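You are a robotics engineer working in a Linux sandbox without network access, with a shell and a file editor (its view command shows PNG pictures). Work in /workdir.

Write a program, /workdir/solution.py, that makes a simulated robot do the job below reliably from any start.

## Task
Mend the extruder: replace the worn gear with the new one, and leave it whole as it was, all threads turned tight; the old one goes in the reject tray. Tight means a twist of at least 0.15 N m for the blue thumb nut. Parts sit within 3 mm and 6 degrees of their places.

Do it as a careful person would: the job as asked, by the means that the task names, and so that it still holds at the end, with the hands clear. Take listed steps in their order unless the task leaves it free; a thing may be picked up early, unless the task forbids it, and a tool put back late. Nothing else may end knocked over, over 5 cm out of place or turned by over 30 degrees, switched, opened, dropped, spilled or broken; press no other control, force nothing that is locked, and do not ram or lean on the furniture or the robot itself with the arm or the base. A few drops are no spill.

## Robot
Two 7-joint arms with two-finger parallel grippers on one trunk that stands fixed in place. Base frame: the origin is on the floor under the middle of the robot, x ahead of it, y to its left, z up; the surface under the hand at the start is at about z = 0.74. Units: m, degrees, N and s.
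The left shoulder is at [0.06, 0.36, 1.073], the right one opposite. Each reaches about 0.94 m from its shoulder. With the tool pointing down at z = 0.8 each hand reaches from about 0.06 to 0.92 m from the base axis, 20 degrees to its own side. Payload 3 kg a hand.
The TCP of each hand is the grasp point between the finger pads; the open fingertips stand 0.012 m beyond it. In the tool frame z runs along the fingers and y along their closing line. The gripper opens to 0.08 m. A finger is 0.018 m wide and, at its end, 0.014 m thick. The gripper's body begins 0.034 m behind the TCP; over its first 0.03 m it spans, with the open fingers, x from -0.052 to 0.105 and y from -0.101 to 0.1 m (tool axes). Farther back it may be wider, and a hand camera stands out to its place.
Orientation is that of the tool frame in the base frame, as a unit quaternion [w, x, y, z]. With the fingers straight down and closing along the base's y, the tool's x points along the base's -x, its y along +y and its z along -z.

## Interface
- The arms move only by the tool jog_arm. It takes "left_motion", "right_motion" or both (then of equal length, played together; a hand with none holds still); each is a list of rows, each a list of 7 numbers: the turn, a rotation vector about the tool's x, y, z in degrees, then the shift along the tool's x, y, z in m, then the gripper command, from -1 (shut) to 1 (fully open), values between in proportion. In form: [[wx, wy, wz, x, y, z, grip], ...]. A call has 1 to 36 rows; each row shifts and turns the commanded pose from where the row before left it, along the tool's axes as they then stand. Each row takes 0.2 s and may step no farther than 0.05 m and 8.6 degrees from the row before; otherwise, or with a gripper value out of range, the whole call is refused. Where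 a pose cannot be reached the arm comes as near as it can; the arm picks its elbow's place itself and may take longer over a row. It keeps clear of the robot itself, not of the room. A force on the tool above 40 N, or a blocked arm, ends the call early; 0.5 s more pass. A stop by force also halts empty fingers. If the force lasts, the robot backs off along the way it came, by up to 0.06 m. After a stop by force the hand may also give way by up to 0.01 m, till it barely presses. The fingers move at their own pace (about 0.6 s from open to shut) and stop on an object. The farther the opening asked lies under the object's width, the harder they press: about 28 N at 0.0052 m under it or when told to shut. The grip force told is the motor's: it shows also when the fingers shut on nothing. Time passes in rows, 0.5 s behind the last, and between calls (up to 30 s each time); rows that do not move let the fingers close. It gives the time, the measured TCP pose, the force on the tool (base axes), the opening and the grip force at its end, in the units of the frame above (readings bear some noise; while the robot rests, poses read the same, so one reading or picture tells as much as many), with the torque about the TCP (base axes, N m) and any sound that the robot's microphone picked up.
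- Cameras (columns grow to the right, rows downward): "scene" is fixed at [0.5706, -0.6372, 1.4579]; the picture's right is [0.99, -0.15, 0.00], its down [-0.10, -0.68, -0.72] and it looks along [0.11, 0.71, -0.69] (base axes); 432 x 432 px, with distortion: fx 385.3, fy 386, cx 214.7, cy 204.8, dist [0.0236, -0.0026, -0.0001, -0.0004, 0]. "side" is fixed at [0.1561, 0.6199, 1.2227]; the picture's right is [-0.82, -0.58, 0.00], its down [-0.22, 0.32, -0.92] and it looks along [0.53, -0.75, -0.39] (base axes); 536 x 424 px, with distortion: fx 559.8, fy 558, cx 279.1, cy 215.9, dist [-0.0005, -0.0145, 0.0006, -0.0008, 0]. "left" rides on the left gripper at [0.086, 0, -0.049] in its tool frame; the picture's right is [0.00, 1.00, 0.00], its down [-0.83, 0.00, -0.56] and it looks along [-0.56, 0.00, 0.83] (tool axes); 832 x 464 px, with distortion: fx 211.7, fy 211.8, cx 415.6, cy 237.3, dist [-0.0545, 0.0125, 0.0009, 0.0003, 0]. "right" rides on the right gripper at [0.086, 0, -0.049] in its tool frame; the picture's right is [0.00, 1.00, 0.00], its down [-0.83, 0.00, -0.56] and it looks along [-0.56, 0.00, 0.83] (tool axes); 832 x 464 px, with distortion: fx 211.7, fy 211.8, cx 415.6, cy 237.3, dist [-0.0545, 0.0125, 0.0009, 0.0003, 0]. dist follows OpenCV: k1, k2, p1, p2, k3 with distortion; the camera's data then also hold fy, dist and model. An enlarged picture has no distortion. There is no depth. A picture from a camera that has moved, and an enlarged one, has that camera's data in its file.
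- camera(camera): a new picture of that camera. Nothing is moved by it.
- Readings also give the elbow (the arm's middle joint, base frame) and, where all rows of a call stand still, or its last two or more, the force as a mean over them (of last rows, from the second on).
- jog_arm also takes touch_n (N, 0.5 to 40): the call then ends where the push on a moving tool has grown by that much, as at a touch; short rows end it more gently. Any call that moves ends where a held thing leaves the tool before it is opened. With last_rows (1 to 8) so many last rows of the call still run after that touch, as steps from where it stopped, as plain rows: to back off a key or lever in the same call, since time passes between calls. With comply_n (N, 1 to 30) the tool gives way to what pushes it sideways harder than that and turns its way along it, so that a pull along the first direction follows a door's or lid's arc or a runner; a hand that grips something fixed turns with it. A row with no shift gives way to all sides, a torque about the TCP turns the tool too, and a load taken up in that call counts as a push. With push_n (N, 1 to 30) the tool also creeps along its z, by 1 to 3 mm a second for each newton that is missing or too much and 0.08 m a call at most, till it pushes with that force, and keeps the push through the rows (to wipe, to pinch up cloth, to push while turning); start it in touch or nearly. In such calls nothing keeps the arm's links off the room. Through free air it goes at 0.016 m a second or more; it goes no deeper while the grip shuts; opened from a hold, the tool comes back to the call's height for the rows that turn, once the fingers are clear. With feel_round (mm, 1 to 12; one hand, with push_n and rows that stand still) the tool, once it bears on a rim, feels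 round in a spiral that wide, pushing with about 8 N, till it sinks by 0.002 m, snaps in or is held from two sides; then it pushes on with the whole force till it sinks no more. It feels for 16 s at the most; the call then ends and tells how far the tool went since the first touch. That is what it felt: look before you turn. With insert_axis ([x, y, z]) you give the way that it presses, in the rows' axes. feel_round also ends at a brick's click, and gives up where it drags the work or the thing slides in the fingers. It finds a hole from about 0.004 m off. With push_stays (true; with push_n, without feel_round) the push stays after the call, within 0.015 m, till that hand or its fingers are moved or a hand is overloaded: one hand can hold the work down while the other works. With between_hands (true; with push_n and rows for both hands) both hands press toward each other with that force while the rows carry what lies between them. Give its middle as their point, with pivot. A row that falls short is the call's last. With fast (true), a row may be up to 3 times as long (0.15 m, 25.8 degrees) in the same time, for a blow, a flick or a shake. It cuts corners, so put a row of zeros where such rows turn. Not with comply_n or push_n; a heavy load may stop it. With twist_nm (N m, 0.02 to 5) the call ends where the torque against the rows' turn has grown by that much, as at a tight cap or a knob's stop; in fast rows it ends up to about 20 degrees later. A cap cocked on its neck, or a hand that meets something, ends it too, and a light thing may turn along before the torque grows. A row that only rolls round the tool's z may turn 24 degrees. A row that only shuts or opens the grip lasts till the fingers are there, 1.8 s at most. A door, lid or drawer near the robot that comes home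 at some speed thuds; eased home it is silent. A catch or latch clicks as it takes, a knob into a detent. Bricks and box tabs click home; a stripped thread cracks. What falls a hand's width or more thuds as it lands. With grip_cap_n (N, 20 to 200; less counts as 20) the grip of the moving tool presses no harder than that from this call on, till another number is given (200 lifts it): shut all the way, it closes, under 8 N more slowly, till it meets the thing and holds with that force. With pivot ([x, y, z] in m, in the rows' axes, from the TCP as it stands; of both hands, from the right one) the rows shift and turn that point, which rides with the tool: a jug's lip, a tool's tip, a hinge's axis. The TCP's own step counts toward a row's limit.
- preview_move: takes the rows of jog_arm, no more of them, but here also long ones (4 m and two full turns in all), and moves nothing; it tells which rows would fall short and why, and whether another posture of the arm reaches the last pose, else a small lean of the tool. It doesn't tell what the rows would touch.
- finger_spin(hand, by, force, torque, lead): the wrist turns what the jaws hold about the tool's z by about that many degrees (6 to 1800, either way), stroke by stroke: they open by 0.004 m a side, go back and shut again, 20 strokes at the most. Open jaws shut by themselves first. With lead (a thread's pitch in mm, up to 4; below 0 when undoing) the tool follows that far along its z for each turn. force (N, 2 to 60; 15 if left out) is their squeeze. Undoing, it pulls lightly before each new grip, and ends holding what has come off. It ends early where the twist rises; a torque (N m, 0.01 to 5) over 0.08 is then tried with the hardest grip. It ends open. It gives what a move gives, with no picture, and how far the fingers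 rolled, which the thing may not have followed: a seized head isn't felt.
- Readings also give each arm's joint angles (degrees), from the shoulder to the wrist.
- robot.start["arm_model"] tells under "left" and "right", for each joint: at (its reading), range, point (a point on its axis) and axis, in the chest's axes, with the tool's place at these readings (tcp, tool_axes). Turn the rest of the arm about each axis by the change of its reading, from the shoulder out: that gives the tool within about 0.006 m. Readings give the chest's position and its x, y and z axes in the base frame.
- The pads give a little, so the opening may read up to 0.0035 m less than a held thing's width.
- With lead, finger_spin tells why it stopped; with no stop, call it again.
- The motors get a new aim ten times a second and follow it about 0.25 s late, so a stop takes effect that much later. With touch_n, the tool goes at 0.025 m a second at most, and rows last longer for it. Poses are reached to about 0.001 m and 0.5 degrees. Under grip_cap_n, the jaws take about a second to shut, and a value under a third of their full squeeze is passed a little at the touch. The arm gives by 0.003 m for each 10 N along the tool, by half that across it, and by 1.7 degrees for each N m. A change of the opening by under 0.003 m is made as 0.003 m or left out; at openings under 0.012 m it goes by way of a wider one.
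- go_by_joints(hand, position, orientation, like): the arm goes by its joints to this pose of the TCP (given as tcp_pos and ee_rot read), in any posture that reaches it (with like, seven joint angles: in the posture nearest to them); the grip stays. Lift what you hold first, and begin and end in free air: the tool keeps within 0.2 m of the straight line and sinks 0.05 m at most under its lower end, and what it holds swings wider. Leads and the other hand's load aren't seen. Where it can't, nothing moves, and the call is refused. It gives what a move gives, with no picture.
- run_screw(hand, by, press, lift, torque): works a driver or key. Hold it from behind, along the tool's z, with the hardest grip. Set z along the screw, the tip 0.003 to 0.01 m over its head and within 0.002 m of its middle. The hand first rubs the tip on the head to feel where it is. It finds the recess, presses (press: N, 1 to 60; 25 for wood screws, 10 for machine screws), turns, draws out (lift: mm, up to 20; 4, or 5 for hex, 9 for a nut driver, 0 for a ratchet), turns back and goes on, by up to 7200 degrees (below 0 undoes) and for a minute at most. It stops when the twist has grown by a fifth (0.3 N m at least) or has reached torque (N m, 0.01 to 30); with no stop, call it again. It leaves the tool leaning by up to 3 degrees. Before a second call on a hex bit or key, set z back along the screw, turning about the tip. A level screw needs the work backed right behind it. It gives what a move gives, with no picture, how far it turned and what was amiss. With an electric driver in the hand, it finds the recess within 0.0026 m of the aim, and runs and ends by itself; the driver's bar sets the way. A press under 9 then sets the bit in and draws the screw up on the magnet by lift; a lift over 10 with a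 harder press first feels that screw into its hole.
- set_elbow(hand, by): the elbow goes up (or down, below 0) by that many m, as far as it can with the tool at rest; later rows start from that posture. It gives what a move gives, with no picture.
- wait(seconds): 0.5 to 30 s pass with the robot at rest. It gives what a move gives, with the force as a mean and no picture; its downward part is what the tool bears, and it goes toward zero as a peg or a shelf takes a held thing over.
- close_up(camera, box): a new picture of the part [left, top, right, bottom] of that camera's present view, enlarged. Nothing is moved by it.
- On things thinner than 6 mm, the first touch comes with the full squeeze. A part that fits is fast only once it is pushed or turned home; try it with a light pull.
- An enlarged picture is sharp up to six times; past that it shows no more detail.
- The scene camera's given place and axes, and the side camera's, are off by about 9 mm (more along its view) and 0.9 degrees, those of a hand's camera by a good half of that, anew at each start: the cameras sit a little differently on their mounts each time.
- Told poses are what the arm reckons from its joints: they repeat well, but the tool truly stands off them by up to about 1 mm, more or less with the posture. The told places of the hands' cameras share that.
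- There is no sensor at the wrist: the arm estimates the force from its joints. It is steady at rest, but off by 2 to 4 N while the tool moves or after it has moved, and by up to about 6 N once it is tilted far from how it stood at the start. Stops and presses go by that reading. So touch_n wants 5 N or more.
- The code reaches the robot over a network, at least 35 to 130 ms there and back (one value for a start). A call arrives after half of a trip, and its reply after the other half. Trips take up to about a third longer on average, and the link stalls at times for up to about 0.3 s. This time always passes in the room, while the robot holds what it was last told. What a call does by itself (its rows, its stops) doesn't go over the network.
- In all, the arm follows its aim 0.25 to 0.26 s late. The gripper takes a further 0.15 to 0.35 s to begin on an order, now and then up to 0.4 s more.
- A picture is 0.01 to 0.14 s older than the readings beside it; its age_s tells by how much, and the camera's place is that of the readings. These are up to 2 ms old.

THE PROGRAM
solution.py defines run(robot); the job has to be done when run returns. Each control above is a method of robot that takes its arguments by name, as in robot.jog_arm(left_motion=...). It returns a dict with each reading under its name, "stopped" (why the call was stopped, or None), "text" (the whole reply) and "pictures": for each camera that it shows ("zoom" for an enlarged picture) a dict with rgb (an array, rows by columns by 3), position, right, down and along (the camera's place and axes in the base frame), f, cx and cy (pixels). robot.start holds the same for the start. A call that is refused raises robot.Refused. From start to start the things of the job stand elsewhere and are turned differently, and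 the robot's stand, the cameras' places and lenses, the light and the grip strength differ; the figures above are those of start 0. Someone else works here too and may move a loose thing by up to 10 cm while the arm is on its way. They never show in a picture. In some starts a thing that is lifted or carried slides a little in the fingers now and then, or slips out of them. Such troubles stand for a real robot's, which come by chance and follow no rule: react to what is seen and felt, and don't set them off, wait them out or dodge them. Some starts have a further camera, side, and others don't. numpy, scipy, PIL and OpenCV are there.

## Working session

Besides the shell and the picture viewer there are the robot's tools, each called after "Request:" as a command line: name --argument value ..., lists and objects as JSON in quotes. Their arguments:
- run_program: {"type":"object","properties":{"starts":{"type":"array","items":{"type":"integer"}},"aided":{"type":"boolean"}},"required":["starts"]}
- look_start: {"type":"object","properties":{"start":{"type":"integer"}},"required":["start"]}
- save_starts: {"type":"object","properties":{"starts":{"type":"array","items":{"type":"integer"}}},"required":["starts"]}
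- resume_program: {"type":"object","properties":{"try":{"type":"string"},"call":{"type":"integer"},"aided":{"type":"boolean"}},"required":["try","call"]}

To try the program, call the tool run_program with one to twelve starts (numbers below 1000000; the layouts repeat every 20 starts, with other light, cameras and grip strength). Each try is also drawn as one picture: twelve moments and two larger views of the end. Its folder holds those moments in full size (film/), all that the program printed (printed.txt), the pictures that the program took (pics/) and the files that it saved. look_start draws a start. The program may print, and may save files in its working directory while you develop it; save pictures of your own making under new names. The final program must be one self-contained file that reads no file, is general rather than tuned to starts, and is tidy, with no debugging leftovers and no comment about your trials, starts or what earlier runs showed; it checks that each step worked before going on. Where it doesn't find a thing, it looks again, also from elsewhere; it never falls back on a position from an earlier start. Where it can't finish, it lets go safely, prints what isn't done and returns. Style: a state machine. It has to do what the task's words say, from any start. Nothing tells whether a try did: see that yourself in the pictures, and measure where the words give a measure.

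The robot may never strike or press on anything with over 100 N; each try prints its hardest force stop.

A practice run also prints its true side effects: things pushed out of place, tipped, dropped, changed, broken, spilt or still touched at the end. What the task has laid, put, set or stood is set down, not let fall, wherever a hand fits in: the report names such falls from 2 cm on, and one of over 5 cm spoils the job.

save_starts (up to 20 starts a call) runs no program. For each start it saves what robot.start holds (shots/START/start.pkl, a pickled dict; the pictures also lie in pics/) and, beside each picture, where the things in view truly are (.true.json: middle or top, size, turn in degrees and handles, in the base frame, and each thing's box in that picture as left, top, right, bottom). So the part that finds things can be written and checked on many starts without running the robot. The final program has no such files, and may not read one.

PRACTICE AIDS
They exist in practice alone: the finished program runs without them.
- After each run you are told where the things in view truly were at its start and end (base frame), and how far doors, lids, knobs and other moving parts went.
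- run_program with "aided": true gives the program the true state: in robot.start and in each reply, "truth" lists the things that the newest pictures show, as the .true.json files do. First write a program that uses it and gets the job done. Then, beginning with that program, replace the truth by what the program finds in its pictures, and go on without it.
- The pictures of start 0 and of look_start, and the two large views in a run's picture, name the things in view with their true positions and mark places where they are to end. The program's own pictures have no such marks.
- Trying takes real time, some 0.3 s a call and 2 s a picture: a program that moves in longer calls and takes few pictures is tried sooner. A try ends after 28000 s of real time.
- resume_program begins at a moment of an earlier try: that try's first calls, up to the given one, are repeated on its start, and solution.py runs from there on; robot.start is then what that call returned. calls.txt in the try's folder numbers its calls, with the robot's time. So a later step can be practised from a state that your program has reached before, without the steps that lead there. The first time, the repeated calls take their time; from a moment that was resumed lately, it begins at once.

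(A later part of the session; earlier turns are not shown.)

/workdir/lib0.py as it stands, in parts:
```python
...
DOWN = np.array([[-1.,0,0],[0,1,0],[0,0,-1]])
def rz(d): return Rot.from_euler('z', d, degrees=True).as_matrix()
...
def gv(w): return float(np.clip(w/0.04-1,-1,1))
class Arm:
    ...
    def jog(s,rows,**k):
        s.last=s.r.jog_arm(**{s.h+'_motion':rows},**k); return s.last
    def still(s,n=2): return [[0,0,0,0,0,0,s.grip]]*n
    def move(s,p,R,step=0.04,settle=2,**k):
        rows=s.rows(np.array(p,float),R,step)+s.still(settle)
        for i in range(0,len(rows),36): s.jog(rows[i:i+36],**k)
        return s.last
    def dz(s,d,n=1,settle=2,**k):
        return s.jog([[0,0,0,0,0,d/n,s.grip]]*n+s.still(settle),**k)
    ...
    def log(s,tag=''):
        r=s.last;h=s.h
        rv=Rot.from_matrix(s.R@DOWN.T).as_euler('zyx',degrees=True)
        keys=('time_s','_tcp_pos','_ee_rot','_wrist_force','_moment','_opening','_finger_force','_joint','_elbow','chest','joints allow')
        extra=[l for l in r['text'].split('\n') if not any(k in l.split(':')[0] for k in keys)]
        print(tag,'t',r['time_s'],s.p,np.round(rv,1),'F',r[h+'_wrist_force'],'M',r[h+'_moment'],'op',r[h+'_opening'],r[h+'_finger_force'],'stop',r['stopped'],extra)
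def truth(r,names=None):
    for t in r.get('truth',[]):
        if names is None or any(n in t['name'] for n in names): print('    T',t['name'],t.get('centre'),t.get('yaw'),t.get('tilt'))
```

Request:
resume_program --try "005_start0" --call 39 --aided true

```text
start 0: the program ran to its end; ended at 220 s after 19 calls; force stops 0; side effects: ex nut0 is still touched; picture: runs/006_start0/film.png
truly, at the start (base frame, m): new gear middle [0.693, 0.276, 0.756], turned 31.0 degrees; extruder cover middle [0.685, 0.0, 0.83], turned -90.0 degrees; blue thumb nut middle [0.685, 0.046, 0.841], turned -90.0 degrees; blue thumb nut middle [0.685, -0.046, 0.841], turned -90.0 degrees; feed wheel middle [0.685, 0.0, 0.848], turned -90.0 degrees; worn gear middle [0.685, 0.0, 0.81], turned -90.0 degrees; scrap top [0.615, -0.24, 0.752], turned -90.0 degrees; reject tray middle [0.615, -0.24, 0.76], turned -90.0 degrees; extruder body middle [0.685, 0.0, 0.799], turned -90.0 degrees; extruder parts board middle [0.685, 0.0, 0.748], turned -90.0 degrees
truly, at the end (base frame, m): new gear middle [0.693, 0.276, 0.756], turned 31.0 degrees; extruder cover middle [0.685, 0.001, 0.83], turned -90.0 degrees; blue thumb nut middle [0.684, 0.047, 0.845], turned -51.0 degrees; blue thumb nut middle [0.685, -0.045, 0.841], turned -90.0 degrees; feed wheel middle [0.585, 0.121, 0.755], turned -90.0 degrees; worn gear middle [0.685, 0.001, 0.81], turned -90.0 degrees; scrap top [0.615, -0.24, 0.752], turned -90.0 degrees; extruder body middle [0.685, 0.001, 0.799], turned -90.0 degrees; extruder parts board middle [0.685, 0.0, 0.748], turned -90.0 degrees; reject tray middle [0.615, -0.24, 0.76], turned -90.0 degrees; extruder leaflet middle [1.055,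 -0.058, 0.873], turned -89.0 degrees
16] op 0.0232 27.1 stop None ['left_mean force: [0.38, 2.56, 0.21]', 'right_mean force: [-1.2, 1.25, 0.69]']
more t 207.9 [0.6843 0.047  0.8543] [-27.9  -0.1  -0.1] F [1.5, 2.0, 1.1] M [-0.34, 0.26, 0.11] op 0.0232 27.0 stop None ['left_mean force: [1.17, 1.89, 1.11]', 'right_mean force: [-1.17, 1.23, 0.67]']
more t 209.1 [0.6843 0.047  0.8543] [-29.7  -0.1  -0.1] F [-0.1, 0.9, 0.5] M [-0.19, 0.0, 0.19] op 0.0232 26.7 stop None ['left_mean force: [-0.15, 0.86, 0.54]', 'right_mean force: [-1.2, 1.22, 0.64]']
more t 210.3 [0.6842 0.047  0.8543] [-31.9  -0.1  -0.1] F [0.3, 1.8, 2.1] M [-0.25, -0.03, 0.1] op 0.0232 27.1 stop None ['left_mean force: [0.27, 1.83, 1.84]', 'right_mean force: [-1.2, 1.21, 0.7]']
more t 211.6 [0.6842 0.047  0.8543] [-33.9   0.   -0.1] F [-1.7, 0.6, 0.8] M [-0.15, -0.11, 0.15] op 0.0232 27.0 stop None ['left_mean force: [-1.68, 0.81, 0.93]', 'right_mean force: [-1.19, 1.22, 0.67]']
more t 212.8 [0.6842 0.047  0.8543] [-35.9   0.   -0.1] F [-0.9, 0.8, 0.1] M [-0.09, 0.04, 0.08] op 0.0232 27.9 stop None ['left_mean force: [-0.83, 0.98, -0.02]', 'right_mean force: [-1.17, 1.2, 0.71]']
more t 213.9 [0.6842 0.047  0.8543] [-37.7  -0.1  -0.1] F [0.2, 2.2, 0.2] M [-0.28, 0.11, 0.05] op 0.0232 27.1 stop None ['left_mean force: [0.22, 2.15, 0.21]', 'right_mean force: [-1.19, 1.22, 0.68]']
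more t 215.1 [0.6842 0.047  0.8543] [-39.9   0.   -0.1] F [-0.7, 2.5, -0.3] M [-0.24, 0.06, 0.06] op 0.0232 27.4 stop None ['left_mean force: [-0.8, 2.4, -0.22]', 'right_mean force: [-1.18, 1.22, 0.67]']
more t 216.3 [0.6842 0.047  0.8543] [-41.8   0.   -0.1] F [-3.1, 1.4, 0.7] M [-0.17, -0.24, 0.05] op 0.0232 27.2 stop None ['left_mean force: [-3.15, 1.45, 0.47]', 'right_mean force: [-1.17, 1.21, 0.72]']
more t 217.5 [0.6842 0.047  0.8543] [-43.8   0.   -0.1] F [-1.9, 2.5, 0.8] M [-0.12, -0.21, 0.1] op 0.0232 27.3 stop None ['left_mean force: [-1.92, 2.4, 0.88]', 'right_mean force: [-1.17, 1.2, 0.68]']
more t 218.8 [0.6842 0.047  0.8543] [-45.8   0.   -0.1] F [-1.4, 1.5, 0.2] M [-0.25, -0.18, 0.09] op 0.0232 27.0 stop None ['left_mean force: [-1.41, 1.52, 0.14]', 'right_mean force: [-1.15, 1.24, 0.71]']
more t 220.0 [0.6842 0.0469 0.8543] [-48.1   0.   -0.1] F [-1.1, 0.5, -0.3] M [-0.14, -0.06, 0.08] op 0.0232 26.7 stop None ['left_mean force: [-1.06, 0.75, -0.34]', 'right_mean force: [-1.19, 1.21, 0.71]']
    T blue thumb nut [0.684, 0.047, 0.845] -51.0 0
    T blue thumb nut [0.685, -0.045, 0.841] -90.0 0
    T extruder body [0.685, 0.001, 0.799] -90.0 0
```

```bash
cd /workdir; cut -c1-170 runs/006_start0/printed.txt
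```

```text
start t 198.0 [0.6843 0.0471 0.8806] [89.8 -1.1 -0.5] F [0.3, 0.1, -2.5] M [-0.06, 0.08, -0.1] op 0.0232 27.1 stop None ['2.61 times; it has an f, cx and cy of its own']
over t 199.4 [0.6842 0.0473 0.8619] [90.3  0.1 -0.2] F [-0.2, 0.0, -0.6] M [-0.01, 0.09, 0.06] op 0.0232 27.6 stop None ['left_mean force: [-0.16, -0.09, -0.47]', 'right_
touch t 201.7 [0.6841 0.0473 0.8547] [90.3 -0.  -0.2] F [-0.4, 1.0, -0.4] M [-0.17, -0.09, 0.09] op 0.0232 27.6 stop stopped in row 8 (left hand): the force on the tool c
    T blue thumb nut [0.684, 0.047, 0.846] 87.0 0
    T blue thumb nut [0.685, -0.045, 0.841] -90.0 0
    T extruder body [0.685, 0.001, 0.799] -90.0 0
shut t 202.9 [0.6841 0.0473 0.8547] [90.3 -0.  -0.2] F [-0.5, 1.0, -0.5] M [-0.18, -0.1, 0.09] op 0.0232 27.0 stop None ['left_mean force: [-0.41, 0.95, -0.59]', 'right_m
roll t 205.5 [0.6843 0.047  0.8543] [-23.5  -0.1  -0.1] F [0.2, 2.3, -0.7] M [-0.29, -0.06, 0.09] op 0.0232 27.7 stop stopped in row 6 (left hand): the torque grew by the
[20.7, 41.3, 7.0, 90.9, -6.2, 48.1, 6.6]
    T blue thumb nut [0.684, 0.047, 0.846] -27.0 0
    T blue thumb nut [0.685, -0.045, 0.841] -90.0 0
    T extruder body [0.685, 0.001, 0.799] -90.0 0
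more t 206.7 [0.6843 0.047  0.8543] [-26.1  -0.1  -0.1] F [0.4, 2.8, 0.3] M [-0.38, 0.03, 0.16] op 0.0232 27.1 stop None ['left_mean force: [0.38, 2.56, 0.21]', 'right_me
more t 207.9 [0.6843 0.047  0.8543] [-27.9  -0.1  -0.1] F [1.5, 2.0, 1.1] M [-0.34, 0.26, 0.11] op 0.0232 27.0 stop None ['left_mean force: [1.17, 1.89, 1.11]', 'right_me
more t 209.1 [0.6843 0.047  0.8543] [-29.7  -0.1  -0.1] F [-0.1, 0.9, 0.5] M [-0.19, 0.0, 0.19] op 0.0232 26.7 stop None ['left_mean force: [-0.15, 0.86, 0.54]', 'right_m
more t 210.3 [0.6842 0.047  0.8543] [-31.9  -0.1  -0.1] F [0.3, 1.8, 2.1] M [-0.25, -0.03, 0.1] op 0.0232 27.1 stop None ['left_mean force: [0.27, 1.83, 1.84]', 'right_me
more t 211.6 [0.6842 0.047  0.8543] [-33.9   0.   -0.1] F [-1.7, 0.6, 0.8] M [-0.15, -0.11, 0.15] op 0.0232 27.0 stop None ['left_mean force: [-1.68, 0.81, 0.93]', 'right
more t 212.8 [0.6842 0.047  0.8543] [-35.9   0.   -0.1] F [-0.9, 0.8, 0.1] M [-0.09, 0.04, 0.08] op 0.0232 27.9 stop None ['left_mean force: [-0.83, 0.98, -0.02]', 'right
more t 213.9 [0.6842 0.047  0.8543] [-37.7  -0.1  -0.1] F [0.2, 2.2, 0.2] M [-0.28, 0.11, 0.05] op 0.0232 27.1 stop None ['left_mean force: [0.22, 2.15, 0.21]', 'right_me
more t 215.1 [0.6842 0.047  0.8543] [-39.9   0.   -0.1] F [-0.7, 2.5, -0.3] M [-0.24, 0.06, 0.06] op 0.0232 27.4 stop None ['left_mean force: [-0.8, 2.4, -0.22]', 'right_
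more t 216.3 [0.6842 0.047  0.8543] [-41.8   0.   -0.1] F [-3.1, 1.4, 0.7] M [-0.17, -0.24, 0.05] op 0.0232 27.2 stop None ['left_mean force: [-3.15, 1.45, 0.47]', 'right
more t 217.5 [0.6842 0.047  0.8543] [-43.8   0.   -0.1] F [-1.9, 2.5, 0.8] M [-0.12, -0.21, 0.1] op 0.0232 27.3 stop None ['left_mean force: [-1.92, 2.4, 0.88]', 'right_m
more t 218.8 [0.6842 0.047  0.8543] [-45.8   0.   -0.1] F [-1.4, 1.5, 0.2] M [-0.25, -0.18, 0.09] op 0.0232 27.0 stop None ['left_mean force: [-1.41, 1.52, 0.14]', 'right
more t 220.0 [0.6842 0.0469 0.8543] [-48.1   0.   -0.1] F [-1.1, 0.5, -0.3] M [-0.14, -0.06, 0.08] op 0.0232 26.7 stop None ['left_mean force: [-1.06, 0.75, -0.34]', 'rig
    T blue thumb nut [0.684, 0.047, 0.845] -51.0 0
    T blue thumb nut [0.685, -0.045, 0.841] -90.0 0
    T extruder body [0.685, 0.001, 0.799] -90.0 0
```

```bash
cd /workdir; sed -i "s/        print(tag,'t'/        extra=[e for e in extra if 'mean force' not in e and 'stopped' not in e]\n        print(tag,'t'/; s/'stop',r\['stopped'\],extra/'stop',(r['stopped'] or '')[:60],extra/" lib0.py; cat > ex1.py <<'E'
def roll(L,deg,lead=0,step=24,**k):
    n=int(np.ceil(abs(deg)/step))
    return L.jog([[0,0,deg/n,0,0,lead*deg/360/n,L.grip]]*n,**k)
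def run(robot):
    L=Arm(robot,'left'); L.grip=-1
    L.log('start')
    R=rz(90)@DOWN
    L.move([0.6847,0.0468,0.862],R,step=0.01); L.log('over')
    L.dz(0.010,10,0,touch_n=5); L.log('touch')
    for i in range(8):
        L.grip=-1; L.jog(L.still(1)); L.log('shut')
        r=roll(L,288,lead=0.001,twist_nm=0.35); L.log('roll'); print(L.last['left_joint angles'])
        if r['stopped']: break
        if i==0:
            L.dz(-0.002); L.log('pull'); L.dz(0.002); L.log('back')
        L.grip=gv(0.034); L.jog(L.still(1)); L.log('open')
        roll(L,-288); L.log('back')
    r=robot.close_up(camera='left',box=[296,230,536,400]); truth(r,['nut','body'])
    for i in range(12):
        L.jog([[0,0,3,0,0,0,-1]]); L.log('more')
        if i%3==2: r=robot.camera(camera='left'); truth(r,['nut','body'])
E
cat lib0.py ex1.py > solution.py
```

```text
(no output)
```

Request:
resume_program --try "005_start0" --call 39 --aided true

```text
start 0: the program ran to its end; ended at 269 s after 47 calls; force stops 0; side effects: ex nut0 is still touched; picture: runs/007_start0/film.png
truly, at the start (base frame, m): new gear middle [0.693, 0.276, 0.756], turned 31.0 degrees; extruder cover middle [0.685, 0.0, 0.83], turned -90.0 degrees; blue thumb nut middle [0.685, 0.046, 0.841], turned -90.0 degrees; blue thumb nut middle [0.685, -0.046, 0.841], turned -90.0 degrees; feed wheel middle [0.685, 0.0, 0.848], turned -90.0 degrees; worn gear middle [0.685, 0.0, 0.81], turned -90.0 degrees; scrap top [0.615, -0.24, 0.752], turned -90.0 degrees; reject tray middle [0.615, -0.24, 0.76], turned -90.0 degrees; extruder body middle [0.685, 0.0, 0.799], turned -90.0 degrees; extruder parts board middle [0.685, 0.0, 0.748], turned -90.0 degrees
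truly, at the end (base frame, m): new gear middle [0.693, 0.276, 0.756], turned 31.0 degrees; extruder cover middle [0.686, 0.002, 0.83], turned -90.0 degrees; blue thumb nut middle [0.686, 0.048, 0.84], turned -56.0 degrees; blue thumb nut middle [0.686, -0.044, 0.841], turned -90.0 degrees; feed wheel middle [0.585, 0.121, 0.755], turned -90.0 degrees; worn gear middle [0.686, 0.002, 0.81], turned -90.0 degrees; scrap top [0.615, -0.24, 0.752], turned -90.0 degrees; extruder body middle [0.686, 0.002, 0.799], turned -90.0 degrees; extruder parts board middle [0.685, 0.0, 0.748], turned -90.0 degrees; reject tray middle [0.615, -0.24, 0.76], turned -90.0 degrees; extruder leaflet middle [1.055, -0.058, 0.873], turned -89.0 degrees
7.8 stop  []
roll t 258.5 [0.6838 0.0464 0.8468] [-130.7   -0.     0.3] F [-1.1, 0.6, -0.4] M [-0.3, 0.03, 0.18] op 0.0229 27.8 stop stopped in row 11 (left hand): the torque grew by the amount []
[5.7, 45.4, 25.7, 89.9, -23.9, 50.4, -90.5]
    T blue thumb nut [0.685, 0.047, 0.841] -53.0 0
    T blue thumb nut [0.686, -0.045, 0.841] -89.0 0
    T extruder body [0.685, 0.001, 0.799] -89.0 0
more t 259.4 [0.684  0.0468 0.8469] [-133.1   -0.     0.3] F [-1.2, 0.3, 0.1] M [-0.27, -0.25, 0.33] op 0.0229 27.7 stop  []
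more t 260.2 [0.684  0.0468 0.8469] [-136.5   -0.1    0.1] F [-0.5, 0.2, 0.0] M [0.02, 0.21, 0.45] op 0.0232 28.4 stop  []
more t 261.0 [0.6838 0.0468 0.8469] [-139.5   -0.1    0.1] F [-0.3, 0.3, -1.0] M [-0.33, -0.07, 0.2] op 0.0232 27.3 stop  []
    T blue thumb nut [0.685, 0.047, 0.841] -54.0 0
    T blue thumb nut [0.686, -0.045, 0.841] -89.0 0
    T extruder body [0.685, 0.001, 0.799] -89.0 0
more t 261.9 [0.6838 0.0469 0.8469] [-142.3   -0.     0.3] F [-0.5, 1.3, -1.6] M [-0.18, -0.12, 0.34] op 0.0232 28.5 stop  []
more t 262.7 [0.6836 0.047  0.8471] [-145.4   -0.2    0.3] F [0.5, 3.2, -1.1] M [-0.24, 0.25, 0.19] op 0.0232 28.6 stop  []
more t 263.6 [0.6832 0.0468 0.847 ] [-148.5   -0.     0.3] F [-2.0, 3.5, -2.1] M [-0.2, 0.12, 0.27] op 0.0232 28.2 stop  []
    T blue thumb nut [0.685, 0.048, 0.841] -54.0 0
    T blue thumb nut [0.686, -0.044, 0.841] -90.0 0
    T extruder body [0.685, 0.002, 0.799] -90.0 0
more t 264.5 [0.6836 0.0471 0.847 ] [-151.5   -0.     0.4] F [-0.6, 1.3, -1.1] M [-0.22, 0.03, 0.19] op 0.0232 27.9 stop  []
more t 265.2 [0.6831 0.0469 0.847 ] [-154.6   -0.     0.5] F [-4.1, 4.7, 0.1] M [-0.31, 0.01, 0.2] op 0.0229 28.0 stop  []
more t 266.3 [0.6836 0.0472 0.847 ] [-157.7   -0.1    0.2] F [-5.3, 6.4, 1.3] M [-0.36, -0.1, 0.23] op 0.0227 27.7 stop  []
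    T blue thumb nut [0.685, 0.048, 0.84] -55.0 0
    T blue thumb nut [0.686, -0.044, 0.841] -90.0 0
    T extruder body [0.685, 0.002, 0.799] -90.0 0
more t 267.3 [0.6836 0.0472 0.847 ] [-160.5    0.     0.2] F [-4.2, 5.0, -1.3] M [-0.27, -0.21, 0.02] op 0.0227 27.5 stop  []
more t 268.1 [0.6835 0.0473 0.8469] [-163.1    0.1    0.5] F [-2.5, 4.8, -1.5] M [-0.13, -0.05, 0.19] op 0.0228 27.8 stop  []
more t 268.9 [0.6843 0.0477 0.8468] [-166.1    0.3    0.2] F [-3.4, 5.1, -2.0] M [-0.2, -0.11, 0.26] op 0.0229 27.6 stop  []
    T blue thumb nut [0.686, 0.048, 0.84] -56.0 0
    T blue thumb nut [0.686, -0.044, 0.841] -90.0 0
    T extruder body [0.686, 0.002, 0.799] -90.0 0
```

```bash
cd /workdir; cut -c1-190 runs/007_start0/printed.txt
```

```text
start t 198.0 [0.6841 0.0472 0.8805] [89.8 -1.1 -0.5] F [0.3, 0.1, -2.5] M [-0.06, 0.08, -0.1] op 0.0232 28.0 stop  ['2.61 times; it has an f, cx and cy of its own']
over t 199.4 [0.6848 0.0472 0.8617] [90.3  0.1 -0.2] F [0.5, 0.1, -0.9] M [-0.01, 0.16, 0.08] op 0.0232 26.8 stop  []
touch t 201.9 [0.6849 0.0471 0.8547] [90.3 -0.  -0.2] F [0.1, 0.1, -0.1] M [-0.11, -0.08, 0.11] op 0.0232 28.1 stop stopped in row 10 (left hand): the force on the tool changed []
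shut t 202.8 [0.6849 0.0471 0.8547] [90.3 -0.  -0.2] F [0.0, 0.2, -0.3] M [-0.11, -0.07, 0.11] op 0.0232 26.9 stop  []
roll t 205.8 [0.6847 0.0469 0.854 ] [162.8  -0.1   0.1] F [-0.1, 1.7, 0.7] M [-0.14, -0.1, 0.18] op 0.0232 27.4 stop  []
[-3.2, 48.7, 37.2, 89.3, -34.4, 53.8, -151.9]
pull t 207.0 [0.6847 0.0469 0.854 ] [162.4  -0.1   0.1] F [-1.0, 1.8, -2.9] M [-0.21, -0.12, 0.23] op 0.0232 27.5 stop  []
back t 208.1 [0.6847 0.0469 0.854 ] [162.4  -0.1   0.1] F [-1.5, 2.1, -0.4] M [-0.2, -0.1, 0.23] op 0.0232 27.3 stop  []
open t 209.3 [0.6845 0.047  0.8528] [162.4  -0.1   0.1] F [-0.9, 2.1, 0.2] M [-0.2, 0.01, 0.23] op 0.0341 0.0 stop  []
back t 212.3 [0.6847 0.0459 0.8542] [90.6  0.1 -0.1] F [-1.2, 0.3, -0.5] M [-0.07, -0.07, 0.08] op 0.0341 0.0 stop  []
shut t 213.5 [0.6846 0.0472 0.8538] [90.3  0.2 -0. ] F [-0.5, 1.2, -1.0] M [-0.21, 0.01, 0.0] op 0.0229 27.9 stop  []
roll t 216.5 [0.6844 0.0469 0.8531] [161.8   0.1   0. ] F [-0.8, 1.2, 1.6] M [-0.01, -0.1, 0.0] op 0.0228 27.4 stop  []
[-3.2, 48.9, 37.3, 89.1, -34.3, 54.0, -152.9]
open t 217.7 [0.6844 0.0468 0.8521] [162.4   0.1   0.1] F [-0.4, 0.8, -1.1] M [-0.04, -0.01, 0.1] op 0.0338 0.0 stop  []
back t 220.7 [0.6852 0.0464 0.8528] [90.5  0.1 -0.2] F [-2.0, 1.1, -2.0] M [-0.24, -0.1, -0.02] op 0.0338 0.0 stop  []
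shut t 221.8 [0.6847 0.0472 0.8527] [90.2  0.1 -0.2] F [-0.3, 1.8, -0.1] M [-0.33, -0.06, 0.07] op 0.0229 28.2 stop  []
roll t 224.8 [0.6847 0.0468 0.8518] [161.9  -0.1   0.1] F [0.6, 2.0, 2.0] M [-0.19, 0.15, 0.05] op 0.0228 27.7 stop  []
[-3.1, 48.8, 37.1, 89.3, -34.5, 53.6, -152.7]
open t 226.0 [0.6844 0.0469 0.8508] [161.9  -0.1   0.1] F [0.5, 2.7, -1.2] M [-0.31, 0.1, 0.15] op 0.0338 0.0 stop  []
back t 229.0 [0.6853 0.0472 0.8518] [90.6 -0.2  0. ] F [-1.3, 0.5, -0.6] M [-0.12, -0.1, -0.03] op 0.0338 0.1 stop  []
shut t 230.0 [0.6849 0.0468 0.8516] [89.8 -0.2 -0. ] F [-1.5, -0.2, -1.4] M [-0.08, -0.02, -0.05] op 0.0232 28.4 stop  []
roll t 233.0 [0.6846 0.047  0.8508] [162.1  -0.    0.2] F [0.0, 1.2, 1.5] M [-0.07, 0.02, 0.01] op 0.0232 27.8 stop  []
[-2.9, 49.0, 37.0, 89.0, -34.5, 53.8, -152.5]
open t 234.2 [0.6847 0.0468 0.8497] [162.1  -0.    0.2] F [0.2, 1.8, 0.2] M [-0.29, -0.01, 0.06] op 0.0341 0.0 stop  []
back t 237.1 [0.6849 0.0471 0.8495] [90.6 -0.  -0.3] F [-0.8, 1.9, -1.5] M [-0.25, -0.09, -0.03] op 0.0341 0.0 stop  []
shut t 238.3 [0.6847 0.0468 0.8498] [90.3 -0.1 -0.2] F [-0.4, 2.8, -1.6] M [-0.23, 0.01, -0.05] op 0.0227 28.0 stop  []
roll t 242.5 [0.6846 0.0469 0.849 ] [161.9  -0.    0.1] F [-0.9, 0.8, -2.1] M [-0.17, 0.02, 0.05] op 0.0227 28.1 stop  []
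[-3.0, 49.2, 36.9, 89.1, -34.5, 53.5, -152.7]
open t 243.5 [0.6846 0.0469 0.849 ] [161.9  -0.1   0.1] F [-0.9, 0.9, -2.2] M [-0.19, -0.03, 0.06] op 0.0337 0.0 stop  []
back t 246.5 [0.6849 0.0473 0.849 ] [90.4 -0.  -0.2] F [-0.1, 1.1, -2.3] M [-0.25, -0.03, 0.01] op 0.0337 0.1 stop  []
shut t 247.7 [0.6845 0.0469 0.8491] [90.2 -0.  -0.3] F [-0.9, 1.3, -1.0] M [-0.15, -0.09, 0.01] op 0.0232 27.9 stop  []
roll t 250.7 [0.6847 0.0467 0.8483] [161.8  -0.    0.1] F [0.8, 1.2, 2.7] M [-0.24, 0.18, 0.16] op 0.0232 28.3 stop  []
[-2.9, 49.3, 36.9, 89.1, -34.6, 53.5, -152.7]
open t 251.7 [0.6846 0.0468 0.8472] [162.3  -0.    0.1] F [-0.3, 1.7, 0.5] M [-0.3, -0.05, 0.13] op 0.0342 0.1 stop  []
back t 254.7 [0.6847 0.0476 0.8479] [90.6 -0.2  0.1] F [1.1, 0.9, -1.3] M [-0.14, 0.08, -0.04] op 0.0342 0.1 stop  []
shut t 255.8 [0.6845 0.0471 0.8478] [90.2 -0.1  0.1] F [0.2, 1.0, -1.6] M [-0.09, 0.02, 0.0] op 0.0229 27.8 stop  []
roll t 258.5 [0.6838 0.0464 0.8468] [-130.7   -0.     0.3] F [-1.1, 0.6, -0.4] M [-0.3, 0.03, 0.18] op 0.0229 27.8 stop stopped in row 11 (left hand): the torque grew by the amount []
[5.7, 45.4, 25.7, 89.9, -23.9, 50.4, -90.5]
    T blue thumb nut [0.685, 0.047, 0.841] -53.0 0
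    T blue thumb nut [0.686, -0.045, 0.841] -89.0 0
    T extruder body [0.685, 0.001, 0.799] -89.0 0
more t 259.4 [0.684  0.0468 0.8469] [-133.1   -0.     0.3] F [-1.2, 0.3, 0.1] M [-0.27, -0.25, 0.33] op 0.0229 27.7 stop  []
more t 260.2 [0.684  0.0468 0.8469] [-136.5   -0.1    0.1] F [-0.5, 0.2, 0.0] M [0.02, 0.21, 0.45] op 0.0232 28.4 stop  []
more t 261.0 [0.6838 0.0468 0.8469] [-139.5   -0.1    0.1] F [-0.3, 0.3, -1.0] M [-0.33, -0.07, 0.2] op 0.0232 27.3 stop  []
    T blue thumb nut [0.685, 0.047, 0.841] -54.0 0
    T blue thumb nut [0.686, -0.045, 0.841] -89.0 0
    T extruder body [0.685, 0.001, 0.799] -89.0 0
more t 261.9 [0.6838 0.0469 0.8469] [-142.3   -0.     0.3] F [-0.5, 1.3, -1.6] M [-0.18, -0.12, 0.34] op 0.0232 28.5 stop  []
more t 262.7 [0.6836 0.047  0.8471] [-145.4   -0.2    0.3] F [0.5, 3.2, -1.1] M [-0.24, 0.25, 0.19] op 0.0232 28.6 stop  []
more t 263.6 [0.6832 0.0468 0.847 ] [-148.5   -0.     0.3] F [-2.0, 3.5, -2.1] M [-0.2, 0.12, 0.27] op 0.0232 28.2 stop  []
    T blue thumb nut [0.685, 0.048, 0.841] -54.0 0
    T blue thumb nut [0.686, -0.044, 0.841] -90.0 0
    T extruder body [0.685, 0.002, 0.799] -90.0 0
more t 264.5 [0.6836 0.0471 0.847 ] [-151.5   -0.     0.4] F [-0.6, 1.3, -1.1] M [-0.22, 0.03, 0.19] op 0.0232 27.9 stop  []
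more t 265.2 [0.6831 0.0469 0.847 ] [-154.6   -0.     0.5] F [-4.1, 4.7, 0.1] M [-0.31, 0.01, 0.2] op 0.0229 28.0 stop  []
more t 266.3 [0.6836 0.0472 0.847 ] [-157.7   -0.1    0.2] F [-5.3, 6.4, 1.3] M [-0.36, -0.1, 0.23] op 0.0227 27.7 stop  []
    T blue thumb nut [0.685, 0.048, 0.84] -55.0 0
    T blue thumb nut [0.686, -0.044, 0.841] -90.0 0
    T extruder body [0.685, 0.002, 0.799] -90.0 0
more t 267.3 [0.6836 0.0472 0.847 ] [-160.5    0.     0.2] F [-4.2, 5.0, -1.3] M [-0.27, -0.21, 0.02] op 0.0227 27.5 stop  []
more t 268.1 [0.6835 0.0473 0.8469] [-163.1    0.1    0.5] F [-2.5, 4.8, -1.5] M [-0.13, -0.05, 0.19] op 0.0228 27.8 stop  []
more t 268.9 [0.6843 0.0477 0.8468] [-166.1    0.3    0.2] F [-3.4, 5.1, -2.0] M [-0.2, -0.11, 0.26] op 0.0229 27.6 stop  []
    T blue thumb nut [0.686, 0.048, 0.84] -56.0 0
    T blue thumb nut [0.686, -0.044, 0.841] -90.0 0
    T extruder body [0.686, 0.002, 0.799] -90.0 0
```

```bash
cd /workdir; sed -n 64,71p runs/007_start0/calls.txt; cat > ex1.py <<'E'
def roll(L,deg,lead=0,step=24,**k):
    n=int(np.ceil(abs(deg)/step))
    return L.jog([[0,0,deg/n,0,0,lead*deg/360/n,L.grip]]*n,**k)
def ny(r):
    return [(t['name'][:4],t['centre'],t['yaw']) for t in r['truth'] if ('nut' in t['name'] and t['centre'][1]>0) or 'body' in t['name']]
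def run(robot):
    L=Arm(robot,'left')
    L.log('start')
    L.last=robot.finger_spin(hand='left',by=720,lead=1.0,torque=0.2); L.log('spin'); print(L.last['stopped'], ny(L.last))
    r=robot.camera(camera='left'); print(ny(r))
    L.last=robot.finger_spin(hand='left',by=90,lead=1.0,torque=0.4); L.log('spin'); print(L.last['stopped'], ny(L.last))
    r=robot.camera(camera='left'); print(ny(r))
    L.grip=-1; L.jog(L.still(1)); L.log('shut')
    for i in range(8):
        r=L.jog([[0,0,-1.5,0,0,0,-1]]); L.log('undo'); print(ny(r))
    r=roll(L,-20); L.log('undo'); r=robot.camera(camera='left'); print(ny(r))
    for i in range(22):
        r=L.jog([[0,0,2,0,0,0,-1]]); L.log('do'); print(ny(r))
    r=robot.camera(camera='left'); print(ny(r))
    L.grip=gv(0.034); L.jog(L.still(1)); L.log('open')
E
cat lib0.py ex1.py > solution.py
```

```text
64 247.7 s jog_arm
65 250.7 s jog_arm
66 251.7 s jog_arm
67 254.7 s jog_arm
68 255.8 s jog_arm
69 258.5 s jog_arm
70 258.6 s close_up
71 259.4 s jog_arm
```

Request:
resume_program --try "007_start0" --call 67 --aided true

```text
start 0: the program ran to its end; ended at 309 s after 39 calls; force stops 0; side effects: none; picture: runs/008_start0/film.png
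truly, at the start (base frame, m): new gear middle [0.693, 0.276, 0.756], turned 31.0 degrees; extruder cover middle [0.685, 0.0, 0.83], turned -90.0 degrees; blue thumb nut middle [0.685, 0.046, 0.841], turned -90.0 degrees; blue thumb nut middle [0.685, -0.046, 0.841], turned -90.0 degrees; feed wheel middle [0.685, 0.0, 0.848], turned -90.0 degrees; worn gear middle [0.685, 0.0, 0.81], turned -90.0 degrees; scrap top [0.615, -0.24, 0.752], turned -90.0 degrees; reject tray middle [0.615, -0.24, 0.76], turned -90.0 degrees; extruder body middle [0.685, 0.0, 0.799], turned -90.0 degrees; extruder parts board middle [0.685, 0.0, 0.748], turned -90.0 degrees
truly, at the end (base frame, m): new gear middle [0.693, 0.276, 0.756], turned 31.0 degrees; extruder cover middle [0.685, 0.002, 0.83], turned -90.0 degrees; blue thumb nut middle [0.685, 0.048, 0.841], turned -53.0 degrees; blue thumb nut middle [0.685, -0.044, 0.841], turned -90.0 degrees; feed wheel middle [0.585, 0.121, 0.755], turned -90.0 degrees; worn gear middle [0.685, 0.002, 0.81], turned -90.0 degrees; scrap top [0.615, -0.24, 0.752], turned -90.0 degrees; extruder body middle [0.685, 0.002, 0.799], turned -90.0 degrees; extruder parts board middle [0.685, 0.0, 0.748], turned -90.0 degrees; reject tray middle [0.615, -0.24, 0.76], turned -90.0 degrees; extruder leaflet middle [1.055, -0.058, 0.873], turned -89.0 degrees
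36.0), ('extr', [0.685, 0.002, 0.799], -90.0)]
do t 299.2 [0.6838 0.0475 0.8469] [-141.5   -0.    -0.1] F [-1.0, 0.6, -2.0] M [-0.24, 0.01, 0.3] op 0.0227 28.2 stop  []
[('blue', [0.685, 0.048, 0.841], -38.0), ('extr', [0.685, 0.002, 0.799], -90.0)]
do t 300.0 [0.6838 0.0475 0.8469] [-143.4    0.1   -0. ] F [0.0, 0.9, -1.8] M [-0.42, -0.16, 0.28] op 0.0227 27.9 stop  []
[('blue', [0.685, 0.048, 0.841], -39.0), ('extr', [0.685, 0.002, 0.799], -90.0)]
do t 300.8 [0.6838 0.0476 0.847 ] [-145.2    0.2   -0.2] F [0.4, 0.4, -1.7] M [-0.2, -0.04, 0.29] op 0.0227 27.9 stop  []
[('blue', [0.685, 0.048, 0.841], -41.0), ('extr', [0.685, 0.002, 0.799], -90.0)]
do t 301.5 [0.6839 0.0476 0.847 ] [-147.5    0.2   -0.1] F [0.6, 0.9, -0.9] M [0.05, 0.16, 0.17] op 0.0227 27.9 stop  []
[('blue', [0.685, 0.048, 0.841], -42.0), ('extr', [0.685, 0.002, 0.799], -90.0)]
do t 302.3 [0.6839 0.0476 0.847 ] [-149.3    0.2   -0.2] F [-0.7, -0.5, -0.7] M [-0.03, -0.15, 0.25] op 0.0227 27.7 stop  []
[('blue', [0.685, 0.048, 0.841], -44.0), ('extr', [0.685, 0.002, 0.799], -90.0)]
do t 303.1 [0.6839 0.0477 0.847 ] [-151.4    0.2   -0.2] F [0.6, -1.0, -0.6] M [-0.19, -0.09, 0.24] op 0.0227 27.9 stop  []
[('blue', [0.685, 0.048, 0.841], -45.0), ('extr', [0.685, 0.002, 0.799], -90.0)]
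do t 304.0 [0.6839 0.0477 0.8471] [-153.4    0.2   -0.1] F [0.3, 0.7, -1.4] M [-0.08, 0.21, 0.35] op 0.0227 27.4 stop  []
[('blue', [0.685, 0.048, 0.841], -47.0), ('extr', [0.685, 0.002, 0.799], -90.0)]
do t 304.9 [0.6839 0.0477 0.8471] [-155.     0.2    0.1] F [0.2, 0.1, -0.8] M [-0.24, -0.04, 0.33] op 0.0227 28.4 stop  []
[('blue', [0.685, 0.048, 0.841], -48.0), ('extr', [0.685, 0.002, 0.799], -90.0)]
do t 305.6 [0.6839 0.0477 0.8471] [-157.     0.2    0.1] F [0.2, -1.0, -0.3] M [-0.06, -0.18, 0.33] op 0.0227 27.8 stop  []
[('blue', [0.685, 0.048, 0.841], -50.0), ('extr', [0.685, 0.002, 0.799], -90.0)]
do t 306.4 [0.6838 0.0477 0.847 ] [-159.3    0.2   -0. ] F [-0.3, -0.4, -0.2] M [-0.11, -0.14, 0.29] op 0.0227 27.7 stop  []
[('blue', [0.685, 0.048, 0.841], -51.0), ('extr', [0.685, 0.002, 0.799], -90.0)]
do t 307.2 [0.6838 0.0478 0.847 ] [-161.     0.2    0.1] F [-0.3, -1.2, -0.3] M [-0.06, -0.21, 0.25] op 0.0227 27.8 stop  []
[('blue', [0.685, 0.048, 0.841], -53.0), ('extr', [0.685, 0.002, 0.799], -90.0)]
[('blue', [0.685, 0.048, 0.841], -53.0), ('extr', [0.685, 0.002, 0.799], -90.0)]
open t 309.3 [0.6838 0.0478 0.8469] [-161.7    0.2    0.1] F [-1.3, 1.5, -0.9] M [-0.12, -0.13, 0.02] op 0.0337 0.1 stop  []
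```

```bash
cd /workdir; cut -c1-260 runs/008_start0/printed.txt | sed 's/ stop  \[\]//' | paste - - | cut -c1-330 | head -50
```

```text
start t 254.7 [0.6848 0.0475 0.8479] [90.6 -0.2  0.1] F [1.1, 0.9, -1.3] M [-0.14, 0.08, -0.04] op 0.0342 0.2	spin t 271.0 [0.6847 0.0472 0.8472] [-59.6   0.1   0.1] F [0.2, 1.2, -1.7] M [-0.21, -0.05, 0.01] op 0.037 0.2 stop the twist at the wrist rose to the torque asked for ['fingers rolled: 188.0', 'strokes: 3']
the twist at the wrist rose to the torque asked for [('blue', [0.685, 0.047, 0.841], -45.0), ('extr', [0.685, 0.001, 0.799], -90.0)]	[('blue', [0.685, 0.047, 0.841], -45.0), ('extr', [0.685, 0.001, 0.799], -90.0)]
spin t 280.6 [0.6838 0.0476 0.8474] [-149.9   -0.1    0. ] F [-0.9, 2.6, -2.8] M [-0.28, -0.04, 0.0] op 0.0359 0.0 stop  ['fingers rolled: 90.0', 'strokes: 2']	None [('blue', [0.685, 0.048, 0.841], -47.0), ('extr', [0.685, 0.002, 0.799], -90.0)]
[('blue', [0.685, 0.048, 0.841], -47.0), ('extr', [0.685, 0.002, 0.799], -90.0)]	shut t 281.7 [0.6839 0.0475 0.8466] [-149.9   -0.1    0. ] F [-1.2, 3.4, -2.1] M [-0.32, -0.07, 0.06] op 0.0228 27.7
undo t 282.6 [0.6839 0.0474 0.8466] [-148.7    0.    -0. ] F [-2.2, 4.0, -1.9] M [-0.28, -0.07, -0.09] op 0.0227 28.4	[('blue', [0.685, 0.048, 0.841], -46.0), ('extr', [0.685, 0.002, 0.799], -90.0)]
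undo t 283.4 [0.6839 0.0475 0.8466] [-147.    -0.1    0. ] F [-1.4, 3.2, -2.4] M [-0.46, -0.13, -0.09] op 0.0227 27.8	[('blue', [0.685, 0.048, 0.841], -45.0), ('extr', [0.685, 0.002, 0.799], -90.0)]
undo t 284.9 [0.6839 0.0474 0.8467] [-145.4   -0.    -0.1] F [-0.1, 0.7, -2.1] M [-0.33, -0.16, 0.04] op 0.0227 27.6	[('blue', [0.685, 0.048, 0.841], -43.0), ('extr', [0.685, 0.002, 0.799], -90.0)]
undo t 285.7 [0.6839 0.0474 0.8467] [-144.3    0.    -0. ] F [-1.6, 0.6, -1.6] M [0.01, 0.11, 0.07] op 0.0227 28.0	[('blue', [0.685, 0.048, 0.841], -42.0), ('extr', [0.685, 0.002, 0.799], -90.0)]
undo t 286.5 [0.6839 0.0474 0.8467] [-142.6   -0.    -0.1] F [-2.9, 0.2, -1.5] M [-0.12, -0.38, -0.05] op 0.0227 28.2	[('blue', [0.685, 0.048, 0.841], -40.0), ('extr', [0.685, 0.002, 0.799], -90.0)]
undo t 287.3 [0.6838 0.0474 0.8468] [-141.1   -0.1   -0.1] F [-2.8, 0.5, -1.8] M [-0.08, -0.36, 0.05] op 0.0227 27.7	[('blue', [0.685, 0.048, 0.841], -39.0), ('extr', [0.685, 0.002, 0.799], -90.0)]
undo t 288.1 [0.6838 0.0474 0.8468] [-139.8   -0.1    0. ] F [-2.8, 2.3, -2.8] M [-0.1, -0.07, -0.03] op 0.0227 28.5	[('blue', [0.685, 0.048, 0.841], -37.0), ('extr', [0.685, 0.002, 0.799], -90.0)]
undo t 288.9 [0.6838 0.0474 0.8468] [-138.1   -0.    -0.1] F [-0.6, 0.5, -1.9] M [0.11, -0.15, -0.06] op 0.0227 27.6	[('blue', [0.685, 0.048, 0.841], -36.0), ('extr', [0.685, 0.002, 0.799], -90.0)]
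undo t 289.7 [0.684  0.0473 0.8468] [-117.7   -0.1   -0.1] F [-1.8, 0.2, -1.0] M [-0.24, -0.22, 0.08] op 0.0227 28.0	[('blue', [0.685, 0.048, 0.841], -16.0), ('extr', [0.685, 0.002, 0.799], -90.0)]
do t 290.6 [0.684  0.0473 0.8468] [-119.5    0.    -0. ] F [-0.2, -1.8, -0.7] M [-0.2, -0.13, 0.12] op 0.0227 28.0	[('blue', [0.685, 0.048, 0.841], -17.0), ('extr', [0.685, 0.002, 0.799], -90.0)]
do t 291.3 [0.6839 0.0473 0.8468] [-121.8    0.    -0. ] F [-0.3, -1.1, -0.5] M [-0.13, 0.01, 0.09] op 0.0227 27.9	[('blue', [0.685, 0.048, 0.841], -20.0), ('extr', [0.685, 0.002, 0.799], -90.0)]
do t 292.1 [0.6839 0.0473 0.8468] [-123.9    0.1   -0.1] F [-0.8, 1.0, 0.1] M [-0.26, -0.04, 0.05] op 0.0227 28.1	[('blue', [0.685, 0.048, 0.841], -22.0), ('extr', [0.685, 0.002, 0.799], -90.0)]
do t 292.9 [0.6839 0.0473 0.8468] [-125.6    0.1   -0.1] F [-1.9, 1.8, -1.9] M [-0.12, 0.08, 0.05] op 0.0227 28.0	[('blue', [0.685, 0.048, 0.841], -23.0), ('extr', [0.685, 0.002, 0.799], -90.0)]
do t 293.7 [0.6839 0.0474 0.8468] [-127.8    0.1   -0.1] F [-1.9, 1.7, -0.6] M [-0.16, 0.03, 0.11] op 0.0227 27.9	[('blue', [0.685, 0.048, 0.841], -25.0), ('extr', [0.685, 0.002, 0.799], -90.0)]
do t 294.5 [0.6839 0.0474 0.8468] [-129.4    0.1   -0. ] F [-1.6, 0.3, 0.3] M [-0.03, 0.01, 0.07] op 0.0227 28.1	[('blue', [0.685, 0.048, 0.841], -27.0), ('extr', [0.685, 0.002, 0.799], -90.0)]
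do t 295.3 [0.6839 0.0474 0.8468] [-131.6    0.1   -0. ] F [-1.7, 2.0, -0.5] M [-0.26, -0.05, 0.24] op 0.0227 28.4	[('blue', [0.685, 0.048, 0.841], -29.0), ('extr', [0.685, 0.002, 0.799], -90.0)]
do t 296.1 [0.6838 0.0474 0.8468] [-133.5    0.1   -0. ] F [-1.2, 0.7, -1.0] M [-0.31, -0.31, 0.11] op 0.0227 28.0	[('blue', [0.685, 0.048, 0.841], -31.0), ('extr', [0.685, 0.002, 0.799], -90.0)]
do t 296.8 [0.6838 0.0474 0.8468] [-135.6    0.1   -0. ] F [-2.0, 3.1, -1.4] M [-0.47, -0.2, 0.13] op 0.0227 27.8	[('blue', [0.685, 0.048, 0.841], -33.0), ('extr', [0.685, 0.002, 0.799], -90.0)]
do t 297.6 [0.6838 0.0475 0.8469] [-137.7    0.1   -0. ] F [-0.7, 2.0, -1.4] M [-0.33, -0.18, 0.19] op 0.0227 27.7	[('blue', [0.685, 0.048, 0.841], -35.0), ('extr', [0.685, 0.002, 0.799], -90.0)]
do t 298.4 [0.6838 0.0475 0.8469] [-139.8    0.1   -0.1] F [1.3, 0.2, -1.0] M [-0.26, -0.06, 0.22] op 0.0227 28.0	[('blue', [0.685, 0.048, 0.841], -36.0), ('extr', [0.685, 0.002, 0.799], -90.0)]
do t 299.2 [0.6838 0.0475 0.8469] [-141.5   -0.    -0.1] F [-1.0, 0.6, -2.0] M [-0.24, 0.01, 0.3] op 0.0227 28.2	[('blue', [0.685, 0.048, 0.841], -38.0), ('extr', [0.685, 0.002, 0.799], -90.0)]
do t 300.0 [0.6838 0.0475 0.8469] [-143.4    0.1   -0. ] F [0.0, 0.9, -1.8] M [-0.42, -0.16, 0.28] op 0.0227 27.9	[('blue', [0.685, 0.048, 0.841], -39.0), ('extr', [0.685, 0.002, 0.799], -90.0)]
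do t 300.8 [0.6838 0.0476 0.847 ] [-145.2    0.2   -0.2] F [0.4, 0.4, -1.7] M [-0.2, -0.04, 0.29] op 0.0227 27.9	[('blue', [0.685, 0.048, 0.841], -41.0), ('extr', [0.685, 0.002, 0.799], -90.0)]
do t 301.5 [0.6839 0.0476 0.847 ] [-147.5    0.2   -0.1] F [0.6, 0.9, -0.9] M [0.05, 0.16, 0.17] op 0.0227 27.9	[('blue', [0.685, 0.048, 0.841], -42.0), ('extr', [0.685, 0.002, 0.799], -90.0)]
do t 302.3 [0.6839 0.0476 0.847 ] [-149.3    0.2   -0.2] F [-0.7, -0.5, -0.7] M [-0.03, -0.15, 0.25] op 0.0227 27.7	[('blue', [0.685, 0.048, 0.841], -44.0), ('extr', [0.685, 0.002, 0.799], -90.0)]
do t 303.1 [0.6839 0.0477 0.847 ] [-151.4    0.2   -0.2] F [0.6, -1.0, -0.6] M [-0.19, -0.09, 0.24] op 0.0227 27.9	[('blue', [0.685, 0.048, 0.841], -45.0), ('extr', [0.685, 0.002, 0.799], -90.0)]
do t 304.0 [0.6839 0.0477 0.8471] [-153.4    0.2   -0.1] F [0.3, 0.7, -1.4] M [-0.08, 0.21, 0.35] op 0.0227 27.4	[('blue', [0.685, 0.048, 0.841], -47.0), ('extr', [0.685, 0.002, 0.799], -90.0)]
do t 304.9 [0.6839 0.0477 0.8471] [-155.     0.2    0.1] F [0.2, 0.1, -0.8] M [-0.24, -0.04, 0.33] op 0.0227 28.4	[('blue', [0.685, 0.048, 0.841], -48.0), ('extr', [0.685, 0.002, 0.799], -90.0)]
do t 305.6 [0.6839 0.0477 0.8471] [-157.     0.2    0.1] F [0.2, -1.0, -0.3] M [-0.06, -0.18, 0.33] op 0.0227 27.8	[('blue', [0.685, 0.048, 0.841], -50.0), ('extr', [0.685, 0.002, 0.799], -90.0)]
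do t 306.4 [0.6838 0.0477 0.847 ] [-159.3    0.2   -0. ] F [-0.3, -0.4, -0.2] M [-0.11, -0.14, 0.29] op 0.0227 27.7	[('blue', [0.685, 0.048, 0.841], -51.0), ('extr', [0.685, 0.002, 0.799], -90.0)]
do t 307.2 [0.6838 0.0478 0.847 ] [-161.     0.2    0.1] F [-0.3, -1.2, -0.3] M [-0.06, -0.21, 0.25] op 0.0227 27.8	[('blue', [0.685, 0.048, 0.841], -53.0), ('extr', [0.685, 0.002, 0.799], -90.0)]
[('blue', [0.685, 0.048, 0.841], -53.0), ('extr', [0.685, 0.002, 0.799], -90.0)]	open t 309.3 [0.6838 0.0478 0.8469] [-161.7    0.2    0.1] F [-1.3, 1.5, -0.9] M [-0.12, -0.13, 0.02] op 0.0337 0.1
```

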